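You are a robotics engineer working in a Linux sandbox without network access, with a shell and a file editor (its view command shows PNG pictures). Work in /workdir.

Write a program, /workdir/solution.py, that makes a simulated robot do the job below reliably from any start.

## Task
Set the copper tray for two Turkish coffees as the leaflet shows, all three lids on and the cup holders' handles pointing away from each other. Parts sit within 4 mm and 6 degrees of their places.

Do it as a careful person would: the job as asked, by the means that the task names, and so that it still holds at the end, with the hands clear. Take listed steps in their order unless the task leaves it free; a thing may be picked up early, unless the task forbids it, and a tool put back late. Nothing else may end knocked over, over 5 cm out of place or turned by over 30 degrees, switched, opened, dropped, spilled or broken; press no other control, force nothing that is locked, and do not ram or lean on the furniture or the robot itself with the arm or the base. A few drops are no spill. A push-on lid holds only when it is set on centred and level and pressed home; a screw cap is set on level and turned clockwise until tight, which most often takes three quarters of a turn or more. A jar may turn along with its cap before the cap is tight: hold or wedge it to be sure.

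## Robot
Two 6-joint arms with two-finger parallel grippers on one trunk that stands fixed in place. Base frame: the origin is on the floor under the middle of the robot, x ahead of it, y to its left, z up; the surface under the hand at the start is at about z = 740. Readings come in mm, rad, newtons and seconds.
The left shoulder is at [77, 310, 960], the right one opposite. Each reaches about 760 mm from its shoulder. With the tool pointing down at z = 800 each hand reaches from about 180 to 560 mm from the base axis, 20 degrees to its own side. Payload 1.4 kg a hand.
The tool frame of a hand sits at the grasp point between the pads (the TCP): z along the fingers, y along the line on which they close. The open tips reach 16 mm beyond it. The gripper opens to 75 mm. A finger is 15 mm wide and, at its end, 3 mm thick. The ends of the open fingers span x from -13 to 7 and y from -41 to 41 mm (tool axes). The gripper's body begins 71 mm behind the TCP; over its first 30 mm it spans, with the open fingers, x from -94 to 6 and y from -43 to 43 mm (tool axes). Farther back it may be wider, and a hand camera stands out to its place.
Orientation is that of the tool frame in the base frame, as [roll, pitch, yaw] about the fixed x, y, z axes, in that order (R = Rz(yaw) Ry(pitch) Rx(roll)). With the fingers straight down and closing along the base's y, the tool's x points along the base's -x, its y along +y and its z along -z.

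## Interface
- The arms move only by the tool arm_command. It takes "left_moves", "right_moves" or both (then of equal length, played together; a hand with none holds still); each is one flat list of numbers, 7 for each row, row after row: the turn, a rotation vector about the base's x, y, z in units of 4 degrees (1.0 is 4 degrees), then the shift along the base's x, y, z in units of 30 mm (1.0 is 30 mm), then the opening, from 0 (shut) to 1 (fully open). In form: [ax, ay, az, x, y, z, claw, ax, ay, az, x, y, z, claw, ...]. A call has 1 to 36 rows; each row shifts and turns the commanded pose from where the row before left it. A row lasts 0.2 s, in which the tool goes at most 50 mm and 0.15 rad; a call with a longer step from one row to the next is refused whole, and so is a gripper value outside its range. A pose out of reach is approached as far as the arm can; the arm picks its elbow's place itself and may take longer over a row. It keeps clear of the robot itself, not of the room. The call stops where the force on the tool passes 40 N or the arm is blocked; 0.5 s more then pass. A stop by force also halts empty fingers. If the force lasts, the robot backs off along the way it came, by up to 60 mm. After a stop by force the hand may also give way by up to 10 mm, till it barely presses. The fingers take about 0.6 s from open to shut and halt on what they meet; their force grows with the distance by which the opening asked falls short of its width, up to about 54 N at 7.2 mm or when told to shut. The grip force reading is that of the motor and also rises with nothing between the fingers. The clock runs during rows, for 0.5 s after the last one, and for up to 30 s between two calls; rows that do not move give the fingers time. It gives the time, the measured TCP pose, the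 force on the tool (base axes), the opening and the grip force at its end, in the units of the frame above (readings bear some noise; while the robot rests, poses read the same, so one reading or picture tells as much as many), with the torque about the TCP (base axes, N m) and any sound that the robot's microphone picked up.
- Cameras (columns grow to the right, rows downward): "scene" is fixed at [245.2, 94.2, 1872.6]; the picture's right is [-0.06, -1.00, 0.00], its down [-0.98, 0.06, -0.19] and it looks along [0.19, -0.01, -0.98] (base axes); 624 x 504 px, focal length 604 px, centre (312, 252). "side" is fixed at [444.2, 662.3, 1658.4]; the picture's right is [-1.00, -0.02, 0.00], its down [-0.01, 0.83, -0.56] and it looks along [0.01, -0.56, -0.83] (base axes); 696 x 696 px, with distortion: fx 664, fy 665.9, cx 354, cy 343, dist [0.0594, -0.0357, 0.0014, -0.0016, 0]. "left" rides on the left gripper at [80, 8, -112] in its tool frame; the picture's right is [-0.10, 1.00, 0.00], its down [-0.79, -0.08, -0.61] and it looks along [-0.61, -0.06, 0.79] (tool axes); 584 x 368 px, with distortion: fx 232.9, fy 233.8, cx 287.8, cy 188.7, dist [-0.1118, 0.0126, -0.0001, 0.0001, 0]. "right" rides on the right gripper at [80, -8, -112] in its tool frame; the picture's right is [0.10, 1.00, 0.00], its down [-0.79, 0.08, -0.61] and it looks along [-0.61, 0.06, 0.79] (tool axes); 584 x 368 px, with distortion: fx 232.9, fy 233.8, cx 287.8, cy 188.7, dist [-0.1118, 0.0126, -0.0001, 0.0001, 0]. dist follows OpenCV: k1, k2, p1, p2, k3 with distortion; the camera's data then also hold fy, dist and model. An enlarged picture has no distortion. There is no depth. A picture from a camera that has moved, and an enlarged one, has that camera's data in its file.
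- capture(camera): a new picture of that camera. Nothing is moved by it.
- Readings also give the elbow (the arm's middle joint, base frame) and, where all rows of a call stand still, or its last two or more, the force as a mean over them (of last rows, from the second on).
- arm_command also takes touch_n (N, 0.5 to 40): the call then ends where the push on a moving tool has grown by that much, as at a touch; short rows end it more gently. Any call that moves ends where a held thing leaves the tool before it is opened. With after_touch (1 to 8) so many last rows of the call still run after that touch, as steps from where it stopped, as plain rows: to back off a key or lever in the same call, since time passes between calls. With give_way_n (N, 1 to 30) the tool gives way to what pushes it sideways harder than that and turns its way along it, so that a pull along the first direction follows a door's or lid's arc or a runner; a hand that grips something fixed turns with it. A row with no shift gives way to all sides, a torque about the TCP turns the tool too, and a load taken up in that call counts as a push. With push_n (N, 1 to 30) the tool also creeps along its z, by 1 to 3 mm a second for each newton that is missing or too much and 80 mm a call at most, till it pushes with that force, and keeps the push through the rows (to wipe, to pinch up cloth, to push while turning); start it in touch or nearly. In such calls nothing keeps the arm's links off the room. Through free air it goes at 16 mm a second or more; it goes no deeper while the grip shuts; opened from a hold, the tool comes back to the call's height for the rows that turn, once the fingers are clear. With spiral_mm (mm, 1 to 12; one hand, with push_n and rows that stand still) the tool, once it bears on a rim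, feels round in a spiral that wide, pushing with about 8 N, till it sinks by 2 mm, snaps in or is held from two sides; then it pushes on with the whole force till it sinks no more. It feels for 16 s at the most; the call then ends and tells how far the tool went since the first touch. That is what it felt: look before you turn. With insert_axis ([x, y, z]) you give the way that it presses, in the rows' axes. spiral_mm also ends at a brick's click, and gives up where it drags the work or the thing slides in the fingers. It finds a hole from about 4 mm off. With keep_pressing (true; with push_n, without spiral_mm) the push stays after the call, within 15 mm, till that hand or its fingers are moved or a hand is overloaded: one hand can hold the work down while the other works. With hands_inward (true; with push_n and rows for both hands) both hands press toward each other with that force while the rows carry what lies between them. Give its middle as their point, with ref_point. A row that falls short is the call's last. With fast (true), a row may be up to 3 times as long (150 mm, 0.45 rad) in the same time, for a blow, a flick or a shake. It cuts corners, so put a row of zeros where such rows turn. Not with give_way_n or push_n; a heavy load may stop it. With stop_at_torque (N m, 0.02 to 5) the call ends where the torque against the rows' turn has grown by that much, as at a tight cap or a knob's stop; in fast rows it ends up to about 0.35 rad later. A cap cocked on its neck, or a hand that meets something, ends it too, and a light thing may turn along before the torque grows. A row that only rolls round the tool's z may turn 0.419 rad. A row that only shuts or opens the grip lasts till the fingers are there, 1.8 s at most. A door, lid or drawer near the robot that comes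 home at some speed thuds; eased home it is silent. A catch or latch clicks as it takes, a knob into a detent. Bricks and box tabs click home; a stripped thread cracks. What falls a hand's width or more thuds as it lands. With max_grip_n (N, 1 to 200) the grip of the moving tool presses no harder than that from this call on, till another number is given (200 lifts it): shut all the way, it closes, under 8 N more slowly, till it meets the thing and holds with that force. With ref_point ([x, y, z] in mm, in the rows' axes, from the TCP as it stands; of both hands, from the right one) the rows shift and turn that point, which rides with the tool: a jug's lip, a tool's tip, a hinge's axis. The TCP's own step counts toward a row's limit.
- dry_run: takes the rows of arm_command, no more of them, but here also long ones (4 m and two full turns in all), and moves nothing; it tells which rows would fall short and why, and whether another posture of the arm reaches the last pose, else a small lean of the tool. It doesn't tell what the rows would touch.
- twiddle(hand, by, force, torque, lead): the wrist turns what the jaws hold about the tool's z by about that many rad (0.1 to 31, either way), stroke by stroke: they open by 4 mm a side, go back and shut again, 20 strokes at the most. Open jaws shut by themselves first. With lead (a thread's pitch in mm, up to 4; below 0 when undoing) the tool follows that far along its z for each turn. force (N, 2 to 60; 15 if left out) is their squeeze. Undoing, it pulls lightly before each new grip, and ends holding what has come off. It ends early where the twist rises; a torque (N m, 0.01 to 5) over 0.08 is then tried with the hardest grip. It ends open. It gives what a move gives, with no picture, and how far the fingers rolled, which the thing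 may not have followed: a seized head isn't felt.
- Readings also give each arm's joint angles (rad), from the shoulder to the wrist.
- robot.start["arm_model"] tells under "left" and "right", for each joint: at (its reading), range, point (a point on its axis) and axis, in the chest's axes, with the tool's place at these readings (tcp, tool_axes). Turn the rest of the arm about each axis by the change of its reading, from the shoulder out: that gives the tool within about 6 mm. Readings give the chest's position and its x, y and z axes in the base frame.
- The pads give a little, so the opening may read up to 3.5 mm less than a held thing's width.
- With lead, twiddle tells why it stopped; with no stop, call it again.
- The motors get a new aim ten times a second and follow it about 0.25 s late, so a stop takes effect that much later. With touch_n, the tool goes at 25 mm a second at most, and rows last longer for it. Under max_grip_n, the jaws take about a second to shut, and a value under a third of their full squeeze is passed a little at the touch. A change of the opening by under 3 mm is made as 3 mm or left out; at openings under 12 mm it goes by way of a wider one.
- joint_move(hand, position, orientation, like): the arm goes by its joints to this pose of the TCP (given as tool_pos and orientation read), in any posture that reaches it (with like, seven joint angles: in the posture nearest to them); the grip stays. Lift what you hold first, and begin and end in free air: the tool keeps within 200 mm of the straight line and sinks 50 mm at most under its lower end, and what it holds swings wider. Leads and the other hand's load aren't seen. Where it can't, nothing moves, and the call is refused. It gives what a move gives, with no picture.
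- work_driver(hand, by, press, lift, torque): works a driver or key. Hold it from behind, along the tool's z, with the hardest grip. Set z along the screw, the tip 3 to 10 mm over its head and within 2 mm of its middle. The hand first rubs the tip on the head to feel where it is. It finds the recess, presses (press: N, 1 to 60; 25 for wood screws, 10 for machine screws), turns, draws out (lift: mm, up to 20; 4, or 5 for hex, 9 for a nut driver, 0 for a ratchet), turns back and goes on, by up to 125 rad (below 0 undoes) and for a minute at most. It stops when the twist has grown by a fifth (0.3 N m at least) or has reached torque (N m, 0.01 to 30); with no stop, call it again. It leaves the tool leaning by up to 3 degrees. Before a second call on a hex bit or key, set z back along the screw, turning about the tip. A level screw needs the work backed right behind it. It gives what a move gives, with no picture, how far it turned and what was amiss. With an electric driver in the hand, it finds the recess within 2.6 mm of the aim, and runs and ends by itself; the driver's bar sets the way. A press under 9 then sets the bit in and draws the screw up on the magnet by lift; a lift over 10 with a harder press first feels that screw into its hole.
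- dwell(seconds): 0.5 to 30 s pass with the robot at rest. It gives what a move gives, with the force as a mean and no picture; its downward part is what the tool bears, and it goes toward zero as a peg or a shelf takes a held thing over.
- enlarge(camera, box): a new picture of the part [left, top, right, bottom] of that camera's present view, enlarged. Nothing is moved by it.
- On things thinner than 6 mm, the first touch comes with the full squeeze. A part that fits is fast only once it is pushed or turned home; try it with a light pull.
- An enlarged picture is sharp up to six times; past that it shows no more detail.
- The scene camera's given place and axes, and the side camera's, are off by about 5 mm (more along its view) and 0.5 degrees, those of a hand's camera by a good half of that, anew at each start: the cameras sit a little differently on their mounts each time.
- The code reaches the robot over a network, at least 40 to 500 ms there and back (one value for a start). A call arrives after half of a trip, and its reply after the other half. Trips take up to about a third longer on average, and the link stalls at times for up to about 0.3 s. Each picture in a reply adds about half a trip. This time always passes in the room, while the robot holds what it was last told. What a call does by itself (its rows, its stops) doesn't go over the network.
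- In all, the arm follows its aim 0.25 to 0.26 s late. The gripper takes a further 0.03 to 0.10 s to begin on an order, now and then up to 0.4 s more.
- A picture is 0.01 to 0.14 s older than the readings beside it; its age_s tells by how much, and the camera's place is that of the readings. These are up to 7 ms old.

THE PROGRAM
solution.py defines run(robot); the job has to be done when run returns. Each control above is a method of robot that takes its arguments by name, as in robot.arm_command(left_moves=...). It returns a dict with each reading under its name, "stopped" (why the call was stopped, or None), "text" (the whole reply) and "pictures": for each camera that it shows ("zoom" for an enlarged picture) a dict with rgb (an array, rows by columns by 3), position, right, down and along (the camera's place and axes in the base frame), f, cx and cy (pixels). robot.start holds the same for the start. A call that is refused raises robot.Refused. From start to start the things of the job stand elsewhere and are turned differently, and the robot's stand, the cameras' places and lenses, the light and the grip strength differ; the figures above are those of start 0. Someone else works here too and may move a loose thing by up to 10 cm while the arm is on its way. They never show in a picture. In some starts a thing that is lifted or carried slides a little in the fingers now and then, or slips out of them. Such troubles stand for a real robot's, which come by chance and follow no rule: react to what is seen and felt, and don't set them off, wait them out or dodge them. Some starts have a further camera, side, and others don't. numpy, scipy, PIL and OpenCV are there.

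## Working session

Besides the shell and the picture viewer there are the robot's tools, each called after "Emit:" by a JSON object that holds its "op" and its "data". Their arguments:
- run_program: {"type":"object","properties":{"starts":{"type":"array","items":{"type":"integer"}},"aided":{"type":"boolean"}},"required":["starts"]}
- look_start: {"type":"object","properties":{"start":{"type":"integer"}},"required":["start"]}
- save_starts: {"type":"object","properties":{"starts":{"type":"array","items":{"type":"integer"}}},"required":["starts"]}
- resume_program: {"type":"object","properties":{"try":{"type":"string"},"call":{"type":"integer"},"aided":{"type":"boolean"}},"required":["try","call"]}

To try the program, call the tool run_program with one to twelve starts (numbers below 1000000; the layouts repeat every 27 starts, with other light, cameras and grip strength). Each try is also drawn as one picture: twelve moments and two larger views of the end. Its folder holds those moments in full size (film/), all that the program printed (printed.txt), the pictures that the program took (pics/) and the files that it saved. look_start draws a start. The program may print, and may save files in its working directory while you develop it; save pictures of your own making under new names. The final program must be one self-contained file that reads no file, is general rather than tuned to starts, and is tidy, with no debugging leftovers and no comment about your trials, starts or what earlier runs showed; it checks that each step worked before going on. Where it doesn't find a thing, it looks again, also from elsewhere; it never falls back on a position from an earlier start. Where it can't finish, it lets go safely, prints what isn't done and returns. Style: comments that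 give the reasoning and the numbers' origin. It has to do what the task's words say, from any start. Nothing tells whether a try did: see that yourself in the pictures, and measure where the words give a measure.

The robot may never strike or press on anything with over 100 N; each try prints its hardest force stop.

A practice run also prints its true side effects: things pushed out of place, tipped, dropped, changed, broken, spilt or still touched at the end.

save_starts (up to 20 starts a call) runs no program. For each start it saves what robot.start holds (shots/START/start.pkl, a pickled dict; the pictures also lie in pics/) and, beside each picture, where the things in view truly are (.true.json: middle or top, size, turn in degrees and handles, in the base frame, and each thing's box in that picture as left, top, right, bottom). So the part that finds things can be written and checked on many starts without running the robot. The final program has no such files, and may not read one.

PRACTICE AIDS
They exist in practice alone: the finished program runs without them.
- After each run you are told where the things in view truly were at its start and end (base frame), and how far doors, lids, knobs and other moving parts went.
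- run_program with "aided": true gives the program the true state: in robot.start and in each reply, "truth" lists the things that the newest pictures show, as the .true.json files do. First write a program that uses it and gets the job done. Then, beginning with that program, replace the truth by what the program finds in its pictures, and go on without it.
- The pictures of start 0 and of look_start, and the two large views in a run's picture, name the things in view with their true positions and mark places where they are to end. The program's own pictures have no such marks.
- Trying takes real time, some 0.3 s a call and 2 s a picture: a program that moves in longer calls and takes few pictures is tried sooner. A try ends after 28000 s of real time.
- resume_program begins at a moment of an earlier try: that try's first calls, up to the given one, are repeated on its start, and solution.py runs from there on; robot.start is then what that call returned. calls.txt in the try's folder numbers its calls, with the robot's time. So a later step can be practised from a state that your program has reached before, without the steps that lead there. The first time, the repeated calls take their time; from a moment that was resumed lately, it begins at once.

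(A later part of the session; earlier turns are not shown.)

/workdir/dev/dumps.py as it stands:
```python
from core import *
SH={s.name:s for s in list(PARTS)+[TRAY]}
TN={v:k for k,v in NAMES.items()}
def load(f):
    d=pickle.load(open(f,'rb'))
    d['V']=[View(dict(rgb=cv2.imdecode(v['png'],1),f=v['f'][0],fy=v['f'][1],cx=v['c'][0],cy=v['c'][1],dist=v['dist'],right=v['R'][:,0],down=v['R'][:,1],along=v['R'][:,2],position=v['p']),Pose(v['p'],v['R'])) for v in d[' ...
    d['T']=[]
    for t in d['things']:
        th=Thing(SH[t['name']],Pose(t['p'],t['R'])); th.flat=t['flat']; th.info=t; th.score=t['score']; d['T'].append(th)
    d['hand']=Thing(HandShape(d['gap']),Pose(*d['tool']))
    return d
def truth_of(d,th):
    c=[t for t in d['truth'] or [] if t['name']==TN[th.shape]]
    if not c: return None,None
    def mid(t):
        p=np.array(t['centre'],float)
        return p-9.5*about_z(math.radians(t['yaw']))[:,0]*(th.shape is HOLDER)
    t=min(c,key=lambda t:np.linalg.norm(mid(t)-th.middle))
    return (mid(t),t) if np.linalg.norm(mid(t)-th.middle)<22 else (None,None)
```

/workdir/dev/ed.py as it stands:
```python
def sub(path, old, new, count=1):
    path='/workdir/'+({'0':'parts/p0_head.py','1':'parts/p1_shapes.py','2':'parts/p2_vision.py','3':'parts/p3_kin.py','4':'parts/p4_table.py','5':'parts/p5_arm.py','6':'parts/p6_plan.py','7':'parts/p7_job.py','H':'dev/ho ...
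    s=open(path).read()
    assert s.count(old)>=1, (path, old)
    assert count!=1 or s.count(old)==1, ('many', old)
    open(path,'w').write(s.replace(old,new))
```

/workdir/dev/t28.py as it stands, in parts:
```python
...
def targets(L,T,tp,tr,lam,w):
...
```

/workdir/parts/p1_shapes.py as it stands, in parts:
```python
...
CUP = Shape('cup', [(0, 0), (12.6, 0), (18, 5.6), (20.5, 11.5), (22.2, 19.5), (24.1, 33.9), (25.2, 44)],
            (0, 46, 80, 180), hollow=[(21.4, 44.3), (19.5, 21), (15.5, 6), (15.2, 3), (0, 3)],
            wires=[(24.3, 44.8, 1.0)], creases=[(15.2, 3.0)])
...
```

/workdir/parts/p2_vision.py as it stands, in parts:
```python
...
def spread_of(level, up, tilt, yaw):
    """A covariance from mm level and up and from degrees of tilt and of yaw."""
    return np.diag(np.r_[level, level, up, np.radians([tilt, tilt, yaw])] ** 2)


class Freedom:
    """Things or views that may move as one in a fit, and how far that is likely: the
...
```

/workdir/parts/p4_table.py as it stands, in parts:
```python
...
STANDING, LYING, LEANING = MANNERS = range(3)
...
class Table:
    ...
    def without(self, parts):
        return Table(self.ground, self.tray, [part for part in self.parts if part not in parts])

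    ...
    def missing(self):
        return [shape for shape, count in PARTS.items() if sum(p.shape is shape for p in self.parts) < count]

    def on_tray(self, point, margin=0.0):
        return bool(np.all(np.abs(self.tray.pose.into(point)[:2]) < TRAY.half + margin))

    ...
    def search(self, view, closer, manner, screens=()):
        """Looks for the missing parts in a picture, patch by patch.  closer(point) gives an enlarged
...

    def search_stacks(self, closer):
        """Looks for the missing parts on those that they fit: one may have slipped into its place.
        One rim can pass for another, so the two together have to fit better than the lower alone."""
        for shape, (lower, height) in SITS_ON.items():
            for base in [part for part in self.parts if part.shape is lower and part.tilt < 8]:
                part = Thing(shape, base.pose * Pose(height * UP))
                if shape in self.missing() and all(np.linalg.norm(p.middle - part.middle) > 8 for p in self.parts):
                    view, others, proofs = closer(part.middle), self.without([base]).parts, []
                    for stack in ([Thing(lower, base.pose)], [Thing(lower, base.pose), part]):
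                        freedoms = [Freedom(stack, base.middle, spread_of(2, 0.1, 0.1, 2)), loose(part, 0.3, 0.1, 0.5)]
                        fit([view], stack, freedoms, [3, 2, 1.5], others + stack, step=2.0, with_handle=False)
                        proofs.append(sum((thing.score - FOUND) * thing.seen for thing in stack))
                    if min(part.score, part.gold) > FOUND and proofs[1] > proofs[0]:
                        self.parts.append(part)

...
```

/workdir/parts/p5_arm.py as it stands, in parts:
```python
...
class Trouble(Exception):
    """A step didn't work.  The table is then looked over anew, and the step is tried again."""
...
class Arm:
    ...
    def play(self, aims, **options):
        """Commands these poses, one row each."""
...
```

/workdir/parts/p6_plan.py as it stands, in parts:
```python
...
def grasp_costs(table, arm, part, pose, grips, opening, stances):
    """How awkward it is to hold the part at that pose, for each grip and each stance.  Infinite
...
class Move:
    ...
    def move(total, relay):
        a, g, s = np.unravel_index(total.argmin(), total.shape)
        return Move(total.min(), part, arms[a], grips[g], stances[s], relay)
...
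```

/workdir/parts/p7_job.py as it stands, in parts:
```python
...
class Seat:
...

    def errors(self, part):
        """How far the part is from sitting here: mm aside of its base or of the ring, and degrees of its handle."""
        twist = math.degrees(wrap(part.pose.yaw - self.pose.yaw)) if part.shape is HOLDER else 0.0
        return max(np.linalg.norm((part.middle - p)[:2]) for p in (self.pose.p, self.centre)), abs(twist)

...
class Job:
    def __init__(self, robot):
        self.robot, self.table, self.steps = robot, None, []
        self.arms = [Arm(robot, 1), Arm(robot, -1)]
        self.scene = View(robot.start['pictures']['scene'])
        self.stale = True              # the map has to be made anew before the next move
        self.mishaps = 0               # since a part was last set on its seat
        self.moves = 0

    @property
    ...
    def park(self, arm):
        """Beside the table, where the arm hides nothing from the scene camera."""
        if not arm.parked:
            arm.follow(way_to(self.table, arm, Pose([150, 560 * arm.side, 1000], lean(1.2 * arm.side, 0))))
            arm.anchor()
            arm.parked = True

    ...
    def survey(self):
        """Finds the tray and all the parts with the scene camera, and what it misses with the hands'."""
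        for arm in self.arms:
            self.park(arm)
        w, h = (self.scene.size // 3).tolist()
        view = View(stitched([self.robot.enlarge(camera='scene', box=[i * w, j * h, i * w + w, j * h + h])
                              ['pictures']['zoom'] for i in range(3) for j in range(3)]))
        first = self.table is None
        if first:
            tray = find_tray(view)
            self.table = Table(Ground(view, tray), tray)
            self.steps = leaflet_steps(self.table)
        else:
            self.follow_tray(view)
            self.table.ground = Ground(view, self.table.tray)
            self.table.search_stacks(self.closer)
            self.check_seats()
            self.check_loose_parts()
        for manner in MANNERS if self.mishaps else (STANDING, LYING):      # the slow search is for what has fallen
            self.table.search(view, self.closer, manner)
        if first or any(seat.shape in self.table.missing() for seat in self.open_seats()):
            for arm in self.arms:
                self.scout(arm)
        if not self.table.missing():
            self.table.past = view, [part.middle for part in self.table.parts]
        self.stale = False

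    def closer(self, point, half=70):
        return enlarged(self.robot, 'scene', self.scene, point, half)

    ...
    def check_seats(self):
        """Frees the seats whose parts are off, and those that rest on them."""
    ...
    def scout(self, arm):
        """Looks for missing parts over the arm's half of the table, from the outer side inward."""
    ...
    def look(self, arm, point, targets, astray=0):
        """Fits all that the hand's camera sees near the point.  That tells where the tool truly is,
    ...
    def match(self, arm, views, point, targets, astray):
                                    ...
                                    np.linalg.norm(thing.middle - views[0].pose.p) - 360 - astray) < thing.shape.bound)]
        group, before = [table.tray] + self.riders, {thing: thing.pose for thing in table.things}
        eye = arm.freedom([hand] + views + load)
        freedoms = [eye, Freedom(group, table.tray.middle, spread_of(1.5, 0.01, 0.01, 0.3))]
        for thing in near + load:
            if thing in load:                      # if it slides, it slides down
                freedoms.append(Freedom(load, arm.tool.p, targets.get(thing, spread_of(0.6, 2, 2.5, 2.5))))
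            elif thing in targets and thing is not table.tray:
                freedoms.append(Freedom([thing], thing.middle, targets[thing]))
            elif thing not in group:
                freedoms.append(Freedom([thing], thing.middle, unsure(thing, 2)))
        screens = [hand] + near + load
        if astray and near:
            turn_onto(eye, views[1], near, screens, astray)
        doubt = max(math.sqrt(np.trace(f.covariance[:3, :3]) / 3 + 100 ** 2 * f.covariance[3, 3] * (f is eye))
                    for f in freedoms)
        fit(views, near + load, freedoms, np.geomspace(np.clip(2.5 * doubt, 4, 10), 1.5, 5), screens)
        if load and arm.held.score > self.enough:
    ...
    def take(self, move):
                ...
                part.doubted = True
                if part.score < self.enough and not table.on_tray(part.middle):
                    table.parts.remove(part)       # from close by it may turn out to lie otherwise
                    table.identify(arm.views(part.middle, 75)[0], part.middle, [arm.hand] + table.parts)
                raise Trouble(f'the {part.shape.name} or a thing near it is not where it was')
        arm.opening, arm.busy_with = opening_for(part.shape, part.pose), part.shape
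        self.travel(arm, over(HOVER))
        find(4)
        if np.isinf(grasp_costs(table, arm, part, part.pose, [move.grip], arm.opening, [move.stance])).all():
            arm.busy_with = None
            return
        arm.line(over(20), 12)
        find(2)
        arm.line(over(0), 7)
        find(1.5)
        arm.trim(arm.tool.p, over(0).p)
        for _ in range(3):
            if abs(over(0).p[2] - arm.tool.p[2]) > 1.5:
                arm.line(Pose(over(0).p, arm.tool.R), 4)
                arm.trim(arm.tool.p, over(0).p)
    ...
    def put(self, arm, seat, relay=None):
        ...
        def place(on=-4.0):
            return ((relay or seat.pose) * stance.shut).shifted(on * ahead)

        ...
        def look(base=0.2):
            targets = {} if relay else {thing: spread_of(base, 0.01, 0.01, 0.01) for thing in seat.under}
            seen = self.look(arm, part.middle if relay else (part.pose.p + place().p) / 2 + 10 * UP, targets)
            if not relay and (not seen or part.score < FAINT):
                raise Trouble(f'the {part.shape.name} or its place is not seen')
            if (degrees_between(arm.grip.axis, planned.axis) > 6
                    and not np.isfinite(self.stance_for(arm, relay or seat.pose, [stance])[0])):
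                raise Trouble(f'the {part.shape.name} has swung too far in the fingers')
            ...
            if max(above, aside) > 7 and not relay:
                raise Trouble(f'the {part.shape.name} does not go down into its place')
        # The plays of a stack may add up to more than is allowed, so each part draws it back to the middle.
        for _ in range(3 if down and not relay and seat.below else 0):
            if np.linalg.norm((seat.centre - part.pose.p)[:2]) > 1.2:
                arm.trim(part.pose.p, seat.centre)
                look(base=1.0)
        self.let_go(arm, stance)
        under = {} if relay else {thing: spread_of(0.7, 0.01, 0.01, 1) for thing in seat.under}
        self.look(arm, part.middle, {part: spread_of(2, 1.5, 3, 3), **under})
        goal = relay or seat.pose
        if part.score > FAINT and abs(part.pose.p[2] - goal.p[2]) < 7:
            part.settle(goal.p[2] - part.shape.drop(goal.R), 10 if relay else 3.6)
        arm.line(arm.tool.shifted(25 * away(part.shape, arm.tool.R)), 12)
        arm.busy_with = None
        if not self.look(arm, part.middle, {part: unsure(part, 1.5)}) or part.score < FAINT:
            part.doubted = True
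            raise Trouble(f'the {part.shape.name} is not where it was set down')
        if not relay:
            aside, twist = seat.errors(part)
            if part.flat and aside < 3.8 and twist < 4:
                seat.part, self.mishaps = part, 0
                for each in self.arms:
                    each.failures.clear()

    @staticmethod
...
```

```bash
cd /workdir; awk '/left the tool/{f=1} f' runs/046_start98/log.txt | head -75 | sed 's/ eye \[[^|]*| / /; s/ tray \[.*view/ view/; s/^SURVEY.*MISSING/SURVEY/; s/  */ /g' | sed 's/saucer\[[^]]*\]\[[^]]*\] //; s/saucer est[^;]*; //' | cut -c1-290
```

```text
Trouble: the right arm was stopped: stopped in row 10 (right hand): the held thing left the tool; the commanded pose is now the measured one
 fingers 0 gap 0.0
 fingers 25.799999999999997 gap 25.9
 sits bowl lid bowl 0.86/163 aside 0.9 twist 0.0 tilt 0.0
 sits glass glass- 0.64/234 aside 1.7 twist 0.0 tilt 0.0
 sits glass glass+ 0.65/234 aside 1.6 twist 0.0 tilt 0.0
 sits cup lid saucer- 0.86/146 aside 1.6 twist 0.0 tilt 0.0
 sits holder saucer- 0.66/165 aside 0.9 twist 1.8 tilt 0.0
 sits cup saucer+ 0.76/114 aside 1.3 twist 0.0 tilt 0.0
 sits holder saucer+ 0.68/149 aside 2.0 twist 0.3 tilt 0.0
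SURVEY []
CHOOSE c640 t1184 cup lid [ 573.7 -297.4 770.7] right cost 0.1 lean 7 saucer+ None
 L126 c643 cup lid[ 0.6 0.1 -0. ][-0. -0. 0.] | tray:0.31/7 saucer:0.56/21 holder:0.49/8 cup lid:0.71/97
 L127 c646 cup lid[ 0. -0.1 -0. ][-0. -0. 0.] | tray:0.30/7 saucer:0.53/21 holder:0.56/8 cup lid:0.77/92
 L128 c649 cup lid[ 0.1 -0. -0. ][-0. 0. 0.] | tray:0.36/4 saucer:0.49/18 cup lid:0.76/81
 trim [ 1.5 -1. 4.1] -> [-0.1 0.1 3.4] 1
 trim [1.9 0.1 0.4] -> [-0.3 -0.1 0.9] 2
 fingers 0 gap 11.0
 L129 c657 cup lid[ 0.1 -0.2 -0.5][-0.7 0.1 0. ] | tray:0.32/7 saucer:0.55/21 holder:0.61/8 cup lid:0.66/62
 L130 c660 holder[-0.1 -0.5 -0. ][-0. -0. 0.] cup[-0. -0.9 0. ][-0. 0. 0.] cup lid[-0.2 -0. 0. ][-0.4 -0.2 -0.1] | tray:0.72/118 saucer:0.77/64 holder:0.58/56 cup:0.58/35 glass:0.56/155 bowl:0.54/64 bowl lid:0.72/106 cup lid:0.78/61
 = cup lid est[ 1.5 3.7 120.4] T0.8 true[ 1. 3.1 120. ] T1 ; holder est[ 0.4 0.8 29.2] T0.0 true[ 0.5 0.1 29. ] T0 ; cup est[-0.1 0.5 44.4] T0.0 true[-1. 0.1 44. ] T0 view [ 0.3 0.1 -0.9]
 L131 c663 holder[ 0. -0. 0.][-0. -0. 0.] cup[-0. 0.1 -0. ][-0. -0. -0.] cup lid[-0.1 -0. 0. ][-0. -0.3 -0. ] | tray:0.70/119 saucer:0.77/69 holder:0.62/52 cup:0.56/26 glass:0.58/155 bowl:0.55/67 bowl lid:0.74/98 cup lid:0.79/61
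 = cup lid est[-0.2 1.4 90.5] T0.5 true[ 0. 1.1 90. ] T1 ; holder est[ 0.4 0.8 29.2] T0.0 true[ 0.5 0.1 29. ] T0 ; cup est[-0.2 0.5 44.4] T0.0 true[-1. 0.1 44. ] T0 view [ 0.4 0.1 -0.9]
 trim [-1.1 0. -6.9] -> [ 0.4 -0.1 -6.5] 2
 L132 c667 holder[-0. 0. -0.][-0. -0. -0.] cup[-0. 0. -0.][-0. 0. 0.] cup lid[ 0. 0.1 -0.1][ 0. -0. -0.] | tray:0.75/119 saucer:0.76/70 holder:0.62/48 cup:0.24/15 glass:0.59/156 bowl:0.52/70 bowl lid:0.76/106 cup lid:0.77/61
 = cup lid est[-1.1 -0.7 90.1] T0.3 true[-1. -0.9 90. ] T1 ; holder est[ 0.4 0.7 29.2] T0.0 true[ 0.5 0.1 29. ] T0 ; cup est[-0.2 0.5 44.4] T0.0 true[-1. 0.1 44. ] T0 view [ 0.4 0.1 -0.9]
 trim [ 1.1 -1. -6.5] -> [-0.1 0.6 -6.4] 1
 L133 c670 holder[ 0. 0. -0.][-0. -0. 0.] cup[-0. 0. -0.][-0. -0. -0.] cup lid[0.2 0. 0.2][0.2 0.4 0. ] | tray:0.69/119 saucer:0.76/70 holder:0.60/49 cup:0.30/18 glass:0.58/156 bowl:0.54/70 bowl lid:0.76/102 cup lid:0.78/63
 = cup lid est[-1. 0.3 90.1] T0.2 true[-1. 0.1 90. ] T1 ; holder est[ 0.4 0.7 29.2] T0.0 true[ 0.5 0.1 29. ] T0 ; cup est[-0.3 0.5 44.4] T0.0 true[-1. 0.1 44. ] T0 view [ 0.4 0.1 -0.9]
 L134 c673 holder[-0. -0. 0.][-0. -0. -0.] cup[-0. 0. -0.][-0. -0. 0.] cup lid[-0. 0. 0.1][-0.3 0.2 -0. ] | tray:0.74/119 saucer:0.77/71 holder:0.62/50 cup:0.31/21 glass:0.58/156 bowl:0.55/68 bowl lid:0.75/98 cup lid:0.77/61
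 = cup lid est[-0.1 1.1 83.9] T0.2 true[ 0. 1.1 83. ] T0 ; holder est[ 0.4 0.7 29.2] T0.0 true[ 0.5 0.1 29. ] T0 ; cup est[-0.3 0.5 44.4] T0.0 true[ 0. 0.1 44. ] T0 view [ 0.4 0.1 -0.9]
 trim [ -1.2 -0.2 -61.2] -> [ -0.3 -0.1 -61.5] 2
 L135 c677 holder[-0.2 -0. -0. ][-0. -0. 0.] cup[ 0.6 -0.2 0. ][ 0. 0. -0.] cup lid[ 0.1 -0.1 0.4][0.4 0. 0. ] | tray:0.75/118 saucer:0.78/70 holder:0.64/49 cup:0.46/26 glass:0.59/156 bowl:0.58/68 bowl lid:0.76/94 cup lid:0.78/62
 = cup lid est[ 1.5 0.6 84.4] T0.5 true[ 2. 0.1 83. ] T0 ; holder est[ 0.5 0.5 29.1] T0.0 true[ 0.5 0.1 29. ] T0 ; cup est[-0.1 1.1 44.4] T0.0 true[ 1. 0.1 44. ] T0 view [ 0.4 0.1 -0.9]
 trim [ -0.6 1.3 -61.7] -> [ -0.1 0.5 -61.8] 2
 L136 c681 holder[ 0.1 -0. -0. ][-0. -0. -0.] cup[ 0.2 0.4 -0. ][-0. 0. -0.] cup lid[-0.2 0. -0.2][-0.3 -0.3 -0. ] | tray:0.74/119 saucer:0.76/71 holder:0.64/49 cup:0.29/26 glass:0.58/156 bowl:0.57/69 bowl lid:0.75/96 cup lid:0.79/61
 = cup lid est[ 1. 0.2 84.2] T0.3 true[ 1. 0.1 83. ] T0 ; holder est[ 0.5 0.6 29.1] T0.0 true[ 0.5 0.1 29. ] T0 ; cup est[-0.5 1.3 44.4] T0.0 true[ 1. 0.1 44. ] T0 view [ 0.4 0.1 -0.9]
 fingers 25.799999999999997 gap 25.9
 L137 c685 holder[ 0. -0.9 0. ][ 0. -0. -0.3] cup[-1.3 2.5 -0. ][-0. -0. -0.] cup lid[ 0.3 -0.8 -0.1][-0.4 0.2 -0. ] | tray:0.66/122 saucer:0.79/70 holder:0.63/27 cup:0.65/34 glass:0.58/155 bowl:0.57/65 bowl lid:0.75/108 cup lid:0.79/86
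 = holder est[ 1.4 0.6 29.1] T0.0 true[ 0.5 0.1 29. ] T0 ; cup lid est[ 1.6 0.5 84.1] T0.2 true[ 1. 0.1 83. ] T0 ; cup est[-3. -0.1 44.4] T0.0 true[ 1. 0.1 44. ] T0 view [ 0.3 0.1 -0.9]
 L138 c688 cup lid[ 0.1 -0.3 0. ][-0. -0. -0.] | tray:0.71/121 saucer:0.77/76 holder:0.56/17 cup:0.71/32 glass:0.59/155 bowl:0.55/66 bowl lid:0.76/109 cup lid:0.80/95
 = cup lid est[ 1.7 0.5 83.6] T0.0 true[ 1. 0.1 83. ] T0 view [ 0.3 0.1 -1. ]
PUT c688 cup lid REJECT [ 0.6 -4.6 0. ] tilt 0.0 score 0.80 yaw 0.0
CHOOSE c688 t1282 cup lid [ 467.2 -125.1 823.6] right cost 0.0 lean 0 saucer+ None
 L139 c691 cup lid[-0.4 1.1 -0. ][-0. -0. -0.] | tray:0.69/117 saucer:0.72/75 holder:0.61/48 cup:0.52/43 glass:0.65/155 bowl:0.50/47 bowl lid:0.71/87 cup lid:0.77/97
 = cup lid est[ 1.6 0.3 83.6] T0.0 true[ 1. 0.1 83. ] T0 view [ 0.4 0.1 -0.9]
 L140 c694 cup lid[-0. 0.1 -0. ][-0. -0. 0.] | tray:0.68/111 saucer:0.72/73 holder:0.55/57 cup:0.46/54 glass:0.62/155 bowl:0.56/51 bowl lid:0.75/90 cup lid:0.75/93
 = cup lid est[ 1.7 0.4 83.6] T0.0 true[ 1. 0.1 83. ] T0 view [ 0.5 0.1 -0.9]
 L141 c697 cup lid[ 0.1 -0. -0. ][-0. 0. -0.] | tray:0.69/107 saucer:0.71/75 holder:0.59/62 cup:0.46/61 glass:0.63/156 bowl:0.59/53 bowl lid:0.75/88 cup lid:0.70/84
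 = cup lid est[ 1.2 0.2 83.6] T0.0 true[ 1. 0.1 83. ] T0 view [ 0.5 0.1 -0.9]
 trim [-0.3 -0.7 -0.6] -> [-0.4 0.2 -0.8] 1
 fingers 0 gap 10.6
 L142 c702 cup lid[-0.1 -0.4 -0.1][-1.2 0.1 -0. ] | tray:0.65/110 saucer:0.70/69 holder:0.55/63 cup:0.47/64 glass:0.60/155 bowl:0.54/51 bowl lid:0.74/89 cup lid:0.78/61
 = cup lid est[ 3.2 -1.6 104.2] T1.9 true[ 3. -1.9 104. ] T1 view [ 0.5 0.1 -0.9]
 L143 c705 holder[-0.1 0. 0. ][ 0. 0. -0.] cup[-0.9 2.3 -0. ][-0. -0. 0.] cup lid[ 0.2 -0. 0. ][-2.1 -0.3 0. ] | tray:0.67/118 saucer:0.74/65 holder:0.19/3 cup:0.71/61 glass:0.63/155 bowl:0.55/68 bowl lid:0.78/105 cup lid:0.73/61
 = cup lid est[ -4.1 2. 120.5] T2.0 true[ -4. 2.1 121. ] T2 ; holder est[ 1.3 0.5 29.1] T0.0 true[ 0.5 0.1 29. ] T0 ; cup est[-5.3 -1. 44.4] T0.0 true[ 1. 0.1 44. ] T0 view [ 0.4 0.1 -0.9]
 L144 c708 holder[0. 0. 0.][0. 0. 0.] cup[-0. 0.1 -0. ][-0. -0. -0.] cup lid[-0. 0.2 -0.5][-0.7 -0. 0. ] | tray:0.73/119 saucer:0.73/68 cup:0.65/48 glass:0.62/155 bowl:0.58/71 bowl lid:0.74/111 cup lid:0.77/60
 = cup lid est[-5.8 0. 90.7] T1.0 true[-6. 0.1 91. ] T1 ; holder est[ 1.3 0.5 29.1] T0.0 true[ 0.5 0.1 29. ] T0 ; cup est[-5.4 -1.1 44.4] T0.0 true[ 1. 0.1 44. ] T0 view [ 0.4 0.1 -0.9]
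 trim [-1.2 -0. -7.1] -> [-0.6 0.5 -8.4] 4
 L145 c714 holder[0. 0. 0.][0. 0. 0.] cup[-0. 0. -0.][-0. -0. -0.] cup lid[0. 0.1 0.2][-0.1 -0.1 0. ] | tray:0.70/120 saucer:0.73/68 cup:0.68/49 glass:0.60/155 bowl:0.56/73 bowl lid:0.74/111 cup lid:0.78/63
 = cup lid est[-5.1 -0.4 91.9] T0.2 true[-5. -0.9 92. ] T1 ; holder est[ 1.3 0.5 29.1] T0.0 true[ 0.5 0.1 29. ] T0 ; cup est[-5.4 -1.1 44.4] T0.0 true[ 1. 0.1 44. ] T0 view [ 0.4 0.1 -0.9]
 L146 c717 holder[0. 0. 0.][0. 0. 0.] cup[ 0. 0. -0.][ 0. 0. -0.] cup lid[-0. 0.1 0.5][2.2 1. 0. ] | tray:0.71/120 saucer:0.72/74 cup:0.51/21 glass:0.61/155 bowl:0.57/72 bowl lid:0.74/110 cup lid:0.76/63
 = cup lid est[-9.4 -0.5 87.4] T3.2 true[-10. -0.9 87. ] T7 ; holder est[ 1.3 0.5 29.1] T0.0 true[-1.5 0.1 31. ] T4 ; cup est[-5.4 -1.1 44.4] T0.0 true[-4. 0.1 46. ] T8 view [ 0.4 0.1 -0.9]
 L147 c720 holder[0. 0. 0.][0. 0. 0.] cup[-0.3 0.3 -0. ][-0. -0. 0.] cup lid[-0.1 -0. 0.5][ 1.8 0.1 -0. ] | tray:0.70/119 saucer:0.72/68 cup:0.60/47 glass:0.62/155 bowl:0.55/75 bowl lid:0.75/107 cup lid:0.78/63
 = cup lid est[-5.2 -2.5 90.1] T1.8 true[-5. -2.9 89. ] T4 ; holder est[ 1.3 0.5 29.1] T0.0 true[-0.5 0.3 29. ] T0 ; cup est[-5.7 -1.3 44.4] T0.0 true[ 1. 0.1 44. ] T0 view [ 0.4 0.1 -0.9]
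 trim [ 1.5 0.4 -7.3] -> [ 0.3 0.3 -7.8] 1
 L148 c724 holder[0. 0. 0.][0. 0. 0.] cup[-0.2 0.5 -0. ][-0. -0. -0.] cup lid[-0.1 -0.1 -0.1][-0. -0.2 -0. ] | tray:0.70/117 saucer:0.73/67 cup:0.62/55 glass:0.64/156 bowl:0.52/70 bowl lid:0.74/107 cup lid:0.79/63
 = cup lid est[-5.7 -1.7 91.4] T0.1 true[-6. -1.9 91. ] T2 ; holder est[ 1.3 0.5 29.1] T0.0 true[-0.5 0.3 29. ] T0 ; cup est[-6.2 -1.5 44.4] T0.0 true[ 1. 0.1 44. ] T0 view [ 0.5 0.1 -0.9]
 L149 c727 holder[0. 0. 0.][0. 0. 0.] cup[ 0.1 -0. 0. ][-0. 0. 0.] cup lid[ 0. -0. 0.3][1.3 0.8 0. ] | tray:0.69/117 saucer:0.72/69 cup:0.60/36 glass:0.64/156 bowl:0.55/69 bowl lid:0.75/107 cup lid:0.76/61
 = cup lid est[-8.7 -0.5 88.7] T1.9 true[-9. -0.9 88. ] T5 ; holder est[ 1.3 0.5 29.1] T0.0 true[-0.5 0.3 30. ] T2 ; cup est[-6.1 -1.5 44.4] T0.0 true[-2. 0.1 45. ] T5 view [ 0.5 0.1 -0.9]
 L150 c730 holder[0. 0. 0.][0. 0. 0.] cup[-0.2 0.4 -0. ][-0. -0. 0.] cup lid[-0. -0.1 0.1][ 1. -0. -0.] | tray:0.70/117 saucer:0.74/67 cup:0.60/59 glass:0.63/156 bowl:0.56/71 bowl lid:0.74/104 cup lid:0.72/60
 = cup lid est[-4.9 -2.1 89.7] T1.1 true[-5. -1.9 89. ] T4 ; holder est[ 1.3 0.5 29.1] T0.0 true[-0.5 0.3 29. ] T0 ; cup est[-6.5 -1.7 44.4] T0.0 true[ 0. 0.1 45. ] T1 view [ 0.5 0.1 -0.9]
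 trim [ 0.5 1.2 -6.1] -> [ 0.5 -0.3 -6. ] 1
 L151 c733 holder[0. 0. 0.][0. 0. 0.] cup[-0.1 0.4 -0. ][-0. -0. 0.] cup lid[-0. -0.1 -0.1][ 0.7 0.1 -0. ] | tray:0.71/116 saucer:0.73/67 cup:0.55/56 glass:0.63/156 bowl:0.57/74 bowl lid:0.71/109 cup lid:0.76/59
 = cup lid est[-7.1 -2.6 89.6] T0.8 true[-7. -2.9 89. ] T3 ; holder est[ 1.3 0.5 29.1] T0.0 true[-0.5 0.3 29. ] T0 ; cup est[-7. -1.8 44.4] T0.0 true[-1. 0.1 45. ] T3 view [ 0.5 0.1 -0.9]
```

```bash
cd /workdir; grep -h "NEST" runs/04[156]*/log.txt | awk '{k=$2" "$3; split($4,a,"/"); ok=(a[1]>0.45&&a[2]>0.45&&a[3]>0); n[k]++; if(ok)y[k]++} END{for(k in n)print k,n[k],y[k]+0}' | sort; grep  "NEST cup " runs/04[156]*/log.txt | sed 's/runs.//; s/.log.txt: *NEST cup//' | awk '{printf "%s %s %s | ", substr($1,3), $2,$3}'; echo; grep "^SURVEY c553" runs/046_start208/log.txt; cat dev/sv.py
```

```text
bowl_lid False 22 1
bowl_lid True 129 129
cup False 47 7
cup True 46 46
cup_lid False 46 0
cup_lid True 48 48
holder False 42 3
holder True 47 47
1_start84 False 0.31/0.00/-17 | 1_start84 False 0.41/0.27/-22 | 1_start84 True 0.71/0.74/31 | 1_start84 True 0.83/0.84/46 | 1_start88 False 0.21/0.12/-50 | 1_start88 False 0.27/0.19/-39 | 1_start88 True 0.76/0.89/49 | 1_start88 True 0.68/0.74/40 | 1_start89 False 0.20/0.09/-44 | 1_start89 False 0.22/0.09/-52 | 1_start89 True 0.70/0.80/40 | 1_start89 True 0.80/0.91/51 | 1_start90 False 0.21/0.08/-59 | 1_start90 False 0.20/0.14/-51 | 1_start90 True 0.87/0.91/57 | 1_start90 True 0.79/0.87/53 | 1_start91 False 0.16/0.07/-57 | 1_start91 False 0.20/0.08/-58 | 1_start91 True 0.79/0.88/53 | 1_start91 True 0.81/0.89/51 | 1_start91 True 0.81/0.77/14 | 1_start92 False 0.25/0.12/-40 | 1_start92 False 0.38/0.24/-26 | 1_start92 True 0.63/0.76/10 | 1_start92 True 0.76/0.86/47 | 1_start93 False 0.26/0.10/-49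 | 1_start93 False 0.19/0.17/-62 | 1_start93 True 0.77/0.84/48 | 1_start93 True 0.82/0.88/52 | 5_start208 False 0.37/0.37/-21 | 5_start208 False 0.59/0.85/10 | 5_start208 True 0.73/0.73/24 | 5_start208 True 0.76/0.79/33 | 5_start94 False 0.15/0.07/-53 | 5_start94 False 0.39/0.34/-22 | 5_start94 True 0.73/0.88/44 | 5_start94 True 0.70/0.81/30 | 5_start95 False 0.32/0.39/-25 | 5_start95 False 0.38/0.27/-29 | 5_start95 True 0.69/0.84/26 | 5_start95 True 0.67/0.78/40 | 5_start95 False 0.00/0.00/0 | 5_start95 False 0.29/0.31/-30 | 5_start95 True 0.69/0.83/25 | 5_start96 False 0.16/0.10/-50 | 5_start96 False 0.17/0.08/-54 | 5_start96 True 0.64/0.67/38 | 5_start96 True 0.69/0.71/43 | 5_start97 False 0.62/0.88/12 | 5_start97 False 0.32/0.17/-38 | 5_start97 True 0.86/0.90/34 | 5_start97 False 0.63/0.88/12 | 5_start97 True 0.86/0.89/33 | 5_start97 True 0.80/0.84/34 | 5_start97 True 0.86/0.89/34 | 6_start100 False 0.40/0.25/-28 | 6_start100 False 0.21/0.09/-56 | 6_start100 True 0.88/0.90/59 | 6_start100 True 0.79/0.86/50 | 6_start101 False 0.28/0.16/-43 | 6_start101 False 0.28/0.16/-44 | 6_start101 True 0.77/0.88/53 | 6_start101 True 0.77/0.91/46 | 6_start102 False 0.16/0.10/-50 | 6_start102 False 0.35/0.26/-33 | 6_start102 True 0.71/0.83/40 | 6_start102 True 0.68/0.83/37 | 6_start207 False 0.38/0.35/-24 | 6_start207 False 0.41/0.30/-22 | 6_start207 True 0.73/0.82/37 | 6_start207 True 0.76/0.80/36 | 6_start208 False 0.38/0.36/-22 | 6_start208 False 0.57/0.81/6 | 6_start208 False 0.38/0.36/-23 | 6_start208 False 0.62/0.88/12 | 6_start208 True 0.78/0.83/37 | 6_start208 False 0.69/0.85/19 | 6_start208 True 0.78/0.82/37 | 6_start208 False 0.58/0.83/10 | 6_start208 True 0.78/0.83/37 | 6_start208 True 0.77/0.85/38 | 6_start98 False 0.16/0.07/-45 | 6_start98 False 0.22/0.12/-49 | 6_start98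 True 0.65/0.70/40 | 6_start98 True 0.75/0.89/45 | 6_start98 False 0.21/0.12/-49 | 6_start98 True 0.74/0.89/41 | 6_start98 False 0.37/0.38/-1 | 6_start98 True 0.74/0.89/32 | 6_start99 False 0.21/0.08/-51 | 6_start99 False 0.39/0.26/-27 | 6_start99 True 0.76/0.86/42 | 6_start99 True 0.80/0.87/42 | 
SURVEY c553 t1038 tray [467.6  80.3 740. ] -8 saucer[550, 29, 752] 0.75/0.73; glass[560, 126, 780] 0.62/0.63; bowl lid[475, 116, 811] 0.89/0.75; cup[555, -144, 771] 0.87/0.95; cup lid[540, 436, 771] 0.70/0.90; holder[549, 31, 769] 0.86/0.85; bowl[473, 115, 766] 0.00/0.00; cup lid[553, -339, 772] 0.79/0.76 T20; glass[395, 151, 780] 0.70/0.69; holder[376, 56, 769] 0.85/0.83; saucer[374, 56, 752] 0.00/0.00; cup[549, 33, 784] 0.68/0.87 T2 MISSING []
from dumps import *
import json
def surveys(run):
    """[(stitched view, closer)] with the run's own zooms where there are some"""
    fs=sorted(glob.glob(f'/workdir/runs/{run}/pics/*_zoom.png'),key=lambda f:int(f.split('/')[-1].split('_')[0])); out=[];cur=[];zs=None
    for f in fs:
        j=json.load(open(f.replace('.png','.json'))); j['file']=f
        if j['position'][2]<1500: zs=None; continue
        if (round(j['cx']),round(j['cy']))==((936,312,-312)[len(cur)//3],(756,252,-252)[len(cur)%3]): cur.append(j)
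        else:
            cur=[]
            if zs is not None: zs.append(j)
        if len(cur)==9: zs=[]; out.append((cur,zs)); cur=[]
    return out
def L(j): return dict(j,rgb=cv2.imread(j['file'])[...,::-1].copy())
def opened(s):
    v=View(stitched([L(j) for j in s[0]])); Z=[View(L(j)) for j in s[1]]
    def closer(p,half=70):
        c=[z for z in Z if z.shows(p,120)[0] and z.f[0]>1.5*v.f[0]]
        return min(c,key=lambda z:np.linalg.norm(z.project(p)[0][0]-z.size/2)) if c else v.facing(p,half,2.5)
    return v,closer
```

```bash
cd /workdir; grep -h "NEST [bh]" runs/04[156]*/log.txt | awk '{split($4,a,"/"); if(a[1]>0.45&&a[2]>0.45) printf "%s %s %s\n",$2,$3,a[3]}' | sort -k1,1 -k2,2 -k3,3n | awk '{k=$1" "$2; if(n[k]++<7) s[k]=s[k]" "$3} END{for(k in s)print k,s[k]}';  grep -h "NEST cup_lid True" runs/04[156]*/log.txt | awk '{split($4,a,"/"); print a[3]}' | sort -n | head -5 | xargs
cd dev; python - <<'E'
from ed import sub
sub(4,"""    def search_stacks(self, closer):
        \"\"\"Looks for the missing parts on those that they fit: one may have slipped into its place.
        One rim can pass for another, so the two together have to fit better than the lower alone.\"\"\"
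""","""    def search_stacks(self, closer, margin):
        \"\"\"Looks for the missing parts on those that they fit: one may have slipped into its place.  One rim
        can pass for another, so the two together have to fit better than the lower alone, by so many samples.\"\"\"
""")
sub(4,"proofs[1] > proofs[0]:","proofs[1] > proofs[0] + margin:")
sub(7,"""            self.table.search_stacks(self.closer)
            self.check_seats()
""","""            self.table.replace([part for part in self.loose_parts if part.doubted and self.table.on_tray(part.middle)],
                               view, self.closer)
            self.table.search_stacks(self.closer, 20)
            self.check_seats()
""")
sub(4,"""    def search_stacks(self, closer, margin):
""","""    def replace(self, doubted, view, closer):
        \"\"\"Looks for what is missing, and for the doubted parts as if they were: a like part that stands
        in plain view shows that one of them is a mistake.\"\"\"
        self.parts = self.without(doubted).parts
        self.search(view, closer, STANDING)
        for part in doubted:
            if part.shape in self.missing():
                self.parts.append(part)

    def search_stacks(self, closer, margin):
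""")
sub(7,"""                self.scout(arm)
        if not self.table.missing():
""","""                self.scout(arm)
        if self.mishaps > 1 and self.table.missing():
            for arm in self.arms:
                self.park(arm)
            self.table.search_stacks(self.closer, 0)
        if not self.table.missing():
""")
sub(7,"""                freedoms.append(Freedom([thing], thing.middle, targets[thing]))
""","""                borne = [seat.part for seat in self.seats if seat.part and thing in seat.under]
                freedoms.append(Freedom([thing] + borne, thing.middle, targets[thing]))
""")
sub(7,"""    def errors(self, part):
""","""    def play(self, level, yaw=0.01):
        \"\"\"The covariance of each part under the seat against what it stands on.  A cup is all but fast in
        its holder; half hidden by its lid, it would else be drawn to the holder's rim.\"\"\"
        return {part: spread_of(level / 3 if part.shape is CUP else level, 0.01, 0.01, yaw) for part in self.under}

    def errors(self, part):
""")
sub(7,"""{} if relay else {thing: spread_of(base, 0.01, 0.01, 0.01) for thing in seat.under}""","""{} if relay else seat.play(base)""")
sub(7,"""        under = {} if relay else {thing: spread_of(0.7, 0.01, 0.01, 1) for thing in seat.under}
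        self.look(arm, part.middle, {part: spread_of(2, 1.5, 3, 3), **under})
""","""        self.look(arm, part.middle, {part: spread_of(2, 1.5, 3, 3)} | ({} if relay else seat.play(0.7, 1)))
""")
sub(7,"""            if part.flat and aside < 3.8 and twist < 4:
                seat.part, self.mishaps = part, 0
                for each in self.arms:
                    each.failures.clear()
""","""            part.doubted = not (part.flat and aside < 3.8 and twist < 4)
            if part.doubted:
                raise Trouble(f'the {part.shape.name} does not sit well')
            seat.part, self.mishaps = part, 0
            for each in self.arms:
                each.failures.clear()
""")
sub(7,"""        if np.isinf(grasp_costs(table, arm, part, part.pose, [move.grip], arm.opening, [move.stance])).all():
            arm.busy_with = None
            return
""","""        cost = grasp_costs(table, arm, part, part.pose, [move.grip], arm.opening, [move.stance]).item()
        self.revised = not self.revised and math.isinf(cost)
        if self.revised:
            arm.busy_with = None
            return
""")
sub(7,"""        self.moves = 0
""","""        self.revised = False           # the last grasp was called off at a close look; the next one won't be
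        self.moves = 0
""")
E
grep -n "doubted" ../parts/p*.py | cut -c1-150
```

```text
bowl_lid True  66 67 70 71 71 71 72
holder False  15 17 20
holder True  3 9 45 57 57 60 60
bowl_lid False  40
61 62 62 64 64
../parts/p1_shapes.py:281:        self.doubted = False                         # a hand's camera has missed it at this pose
../parts/p4_table.py:268:    def replace(self, doubted, view, closer):
../parts/p4_table.py:269:        """Looks for what is missing, and for the doubted parts as if they were: a like part that stands
../parts/p4_table.py:271:        self.parts = self.without(doubted).parts
../parts/p4_table.py:273:        for part in doubted:
../parts/p7_job.py:128:            self.table.replace([part for part in self.loose_parts if part.doubted and self.table.on_tray(part.middle)],
../parts/p7_job.py:197:            elif part.doubted:
../parts/p7_job.py:298:            for thing in near:                     # each is doubted once; the scene camera has the last word
../parts/p7_job.py:299:                if (thing.seen > 40 and thing.score < 0.2 and thing not in targets and not thing.doubted
../parts/p7_job.py:301:                    thing.doubted = self.stale = True
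../parts/p7_job.py:362:                part.doubted = True
../parts/p7_job.py:480:            part.doubted = True
../parts/p7_job.py:484:            part.doubted = not (part.flat and aside < 3.8 and twist < 4)
../parts/p7_job.py:485:            if part.doubted:
```

```bash
cd /workdir && ls && ls parts dev | head -120 && wc -l parts/*
```

```text
dev
final_v1.py
kin0.py
parts
parts_bak1
parts_bak2
parts_bak3
parts_bak4
parts_bak5
parts_bak6
parts_bak7
pics
runs
shots
show.py
solution.py
start0
tables
tr.py
dev:
__pycache__
ba.pkl
ba.py
build.py
chk.py
core.py
dumps.py
dz.py
e.py
e1.py
e2.py
e3.py
e4.py
e5.py
ed.py
exp1.py
exp2.py
exp3.py
exp4.py
exp5.py
exp_sync.py
hooks.py
kin.pkl
lay.py
lg.sh
lib0.py
mk.sh
mont.py
o1.txt
ov.sh
plot.py
puts.py
quick.py
rect.py
refine.py
sh.py
slides.py
sv.py
t1.py
t10.py
t11.py
t12.py
t13.py
t14.py
t15.py
t16.py
t17.py
t18.py
t2.py
t20.py
t21.py
t22.py
t23.py
t24.py
t25.py
t26.py
t27.py
t28.py
t29.py
t3.py
t30.py
t31.py
t32.py
t33.py
t34.py
t35.py
t36.py
t37.py
t38.py
t4.py
t40.py
t41.py
t42.py
t43.py
t44.py
t45.py
t46.py
t47.py
t48.py
t49.py
t5.py
t50.py
t51.py
t52.py
t53.py
t54.py
t55.py
t56.py
t57.py
t58.py
t6.py
t60.py
t61.py
t62.py
t63.py
t64.py
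t65.py
t66.py
t67.py
t68.py
t69.py
t7.py
t8.py
t9.py
tab.py
x0.pkl

parts:
p0_head.py
p1_shapes.py
p2_vision.py
p3_kin.py
p4_table.py
p5_arm.py
p6_plan.py
p7_job.py
    99 parts/p0_head.py
   324 parts/p1_shapes.py
   274 parts/p2_vision.py
    59 parts/p3_kin.py
   325 parts/p4_table.py
   209 parts/p5_arm.py
   238 parts/p6_plan.py
   592 parts/p7_job.py
  2120 total
```

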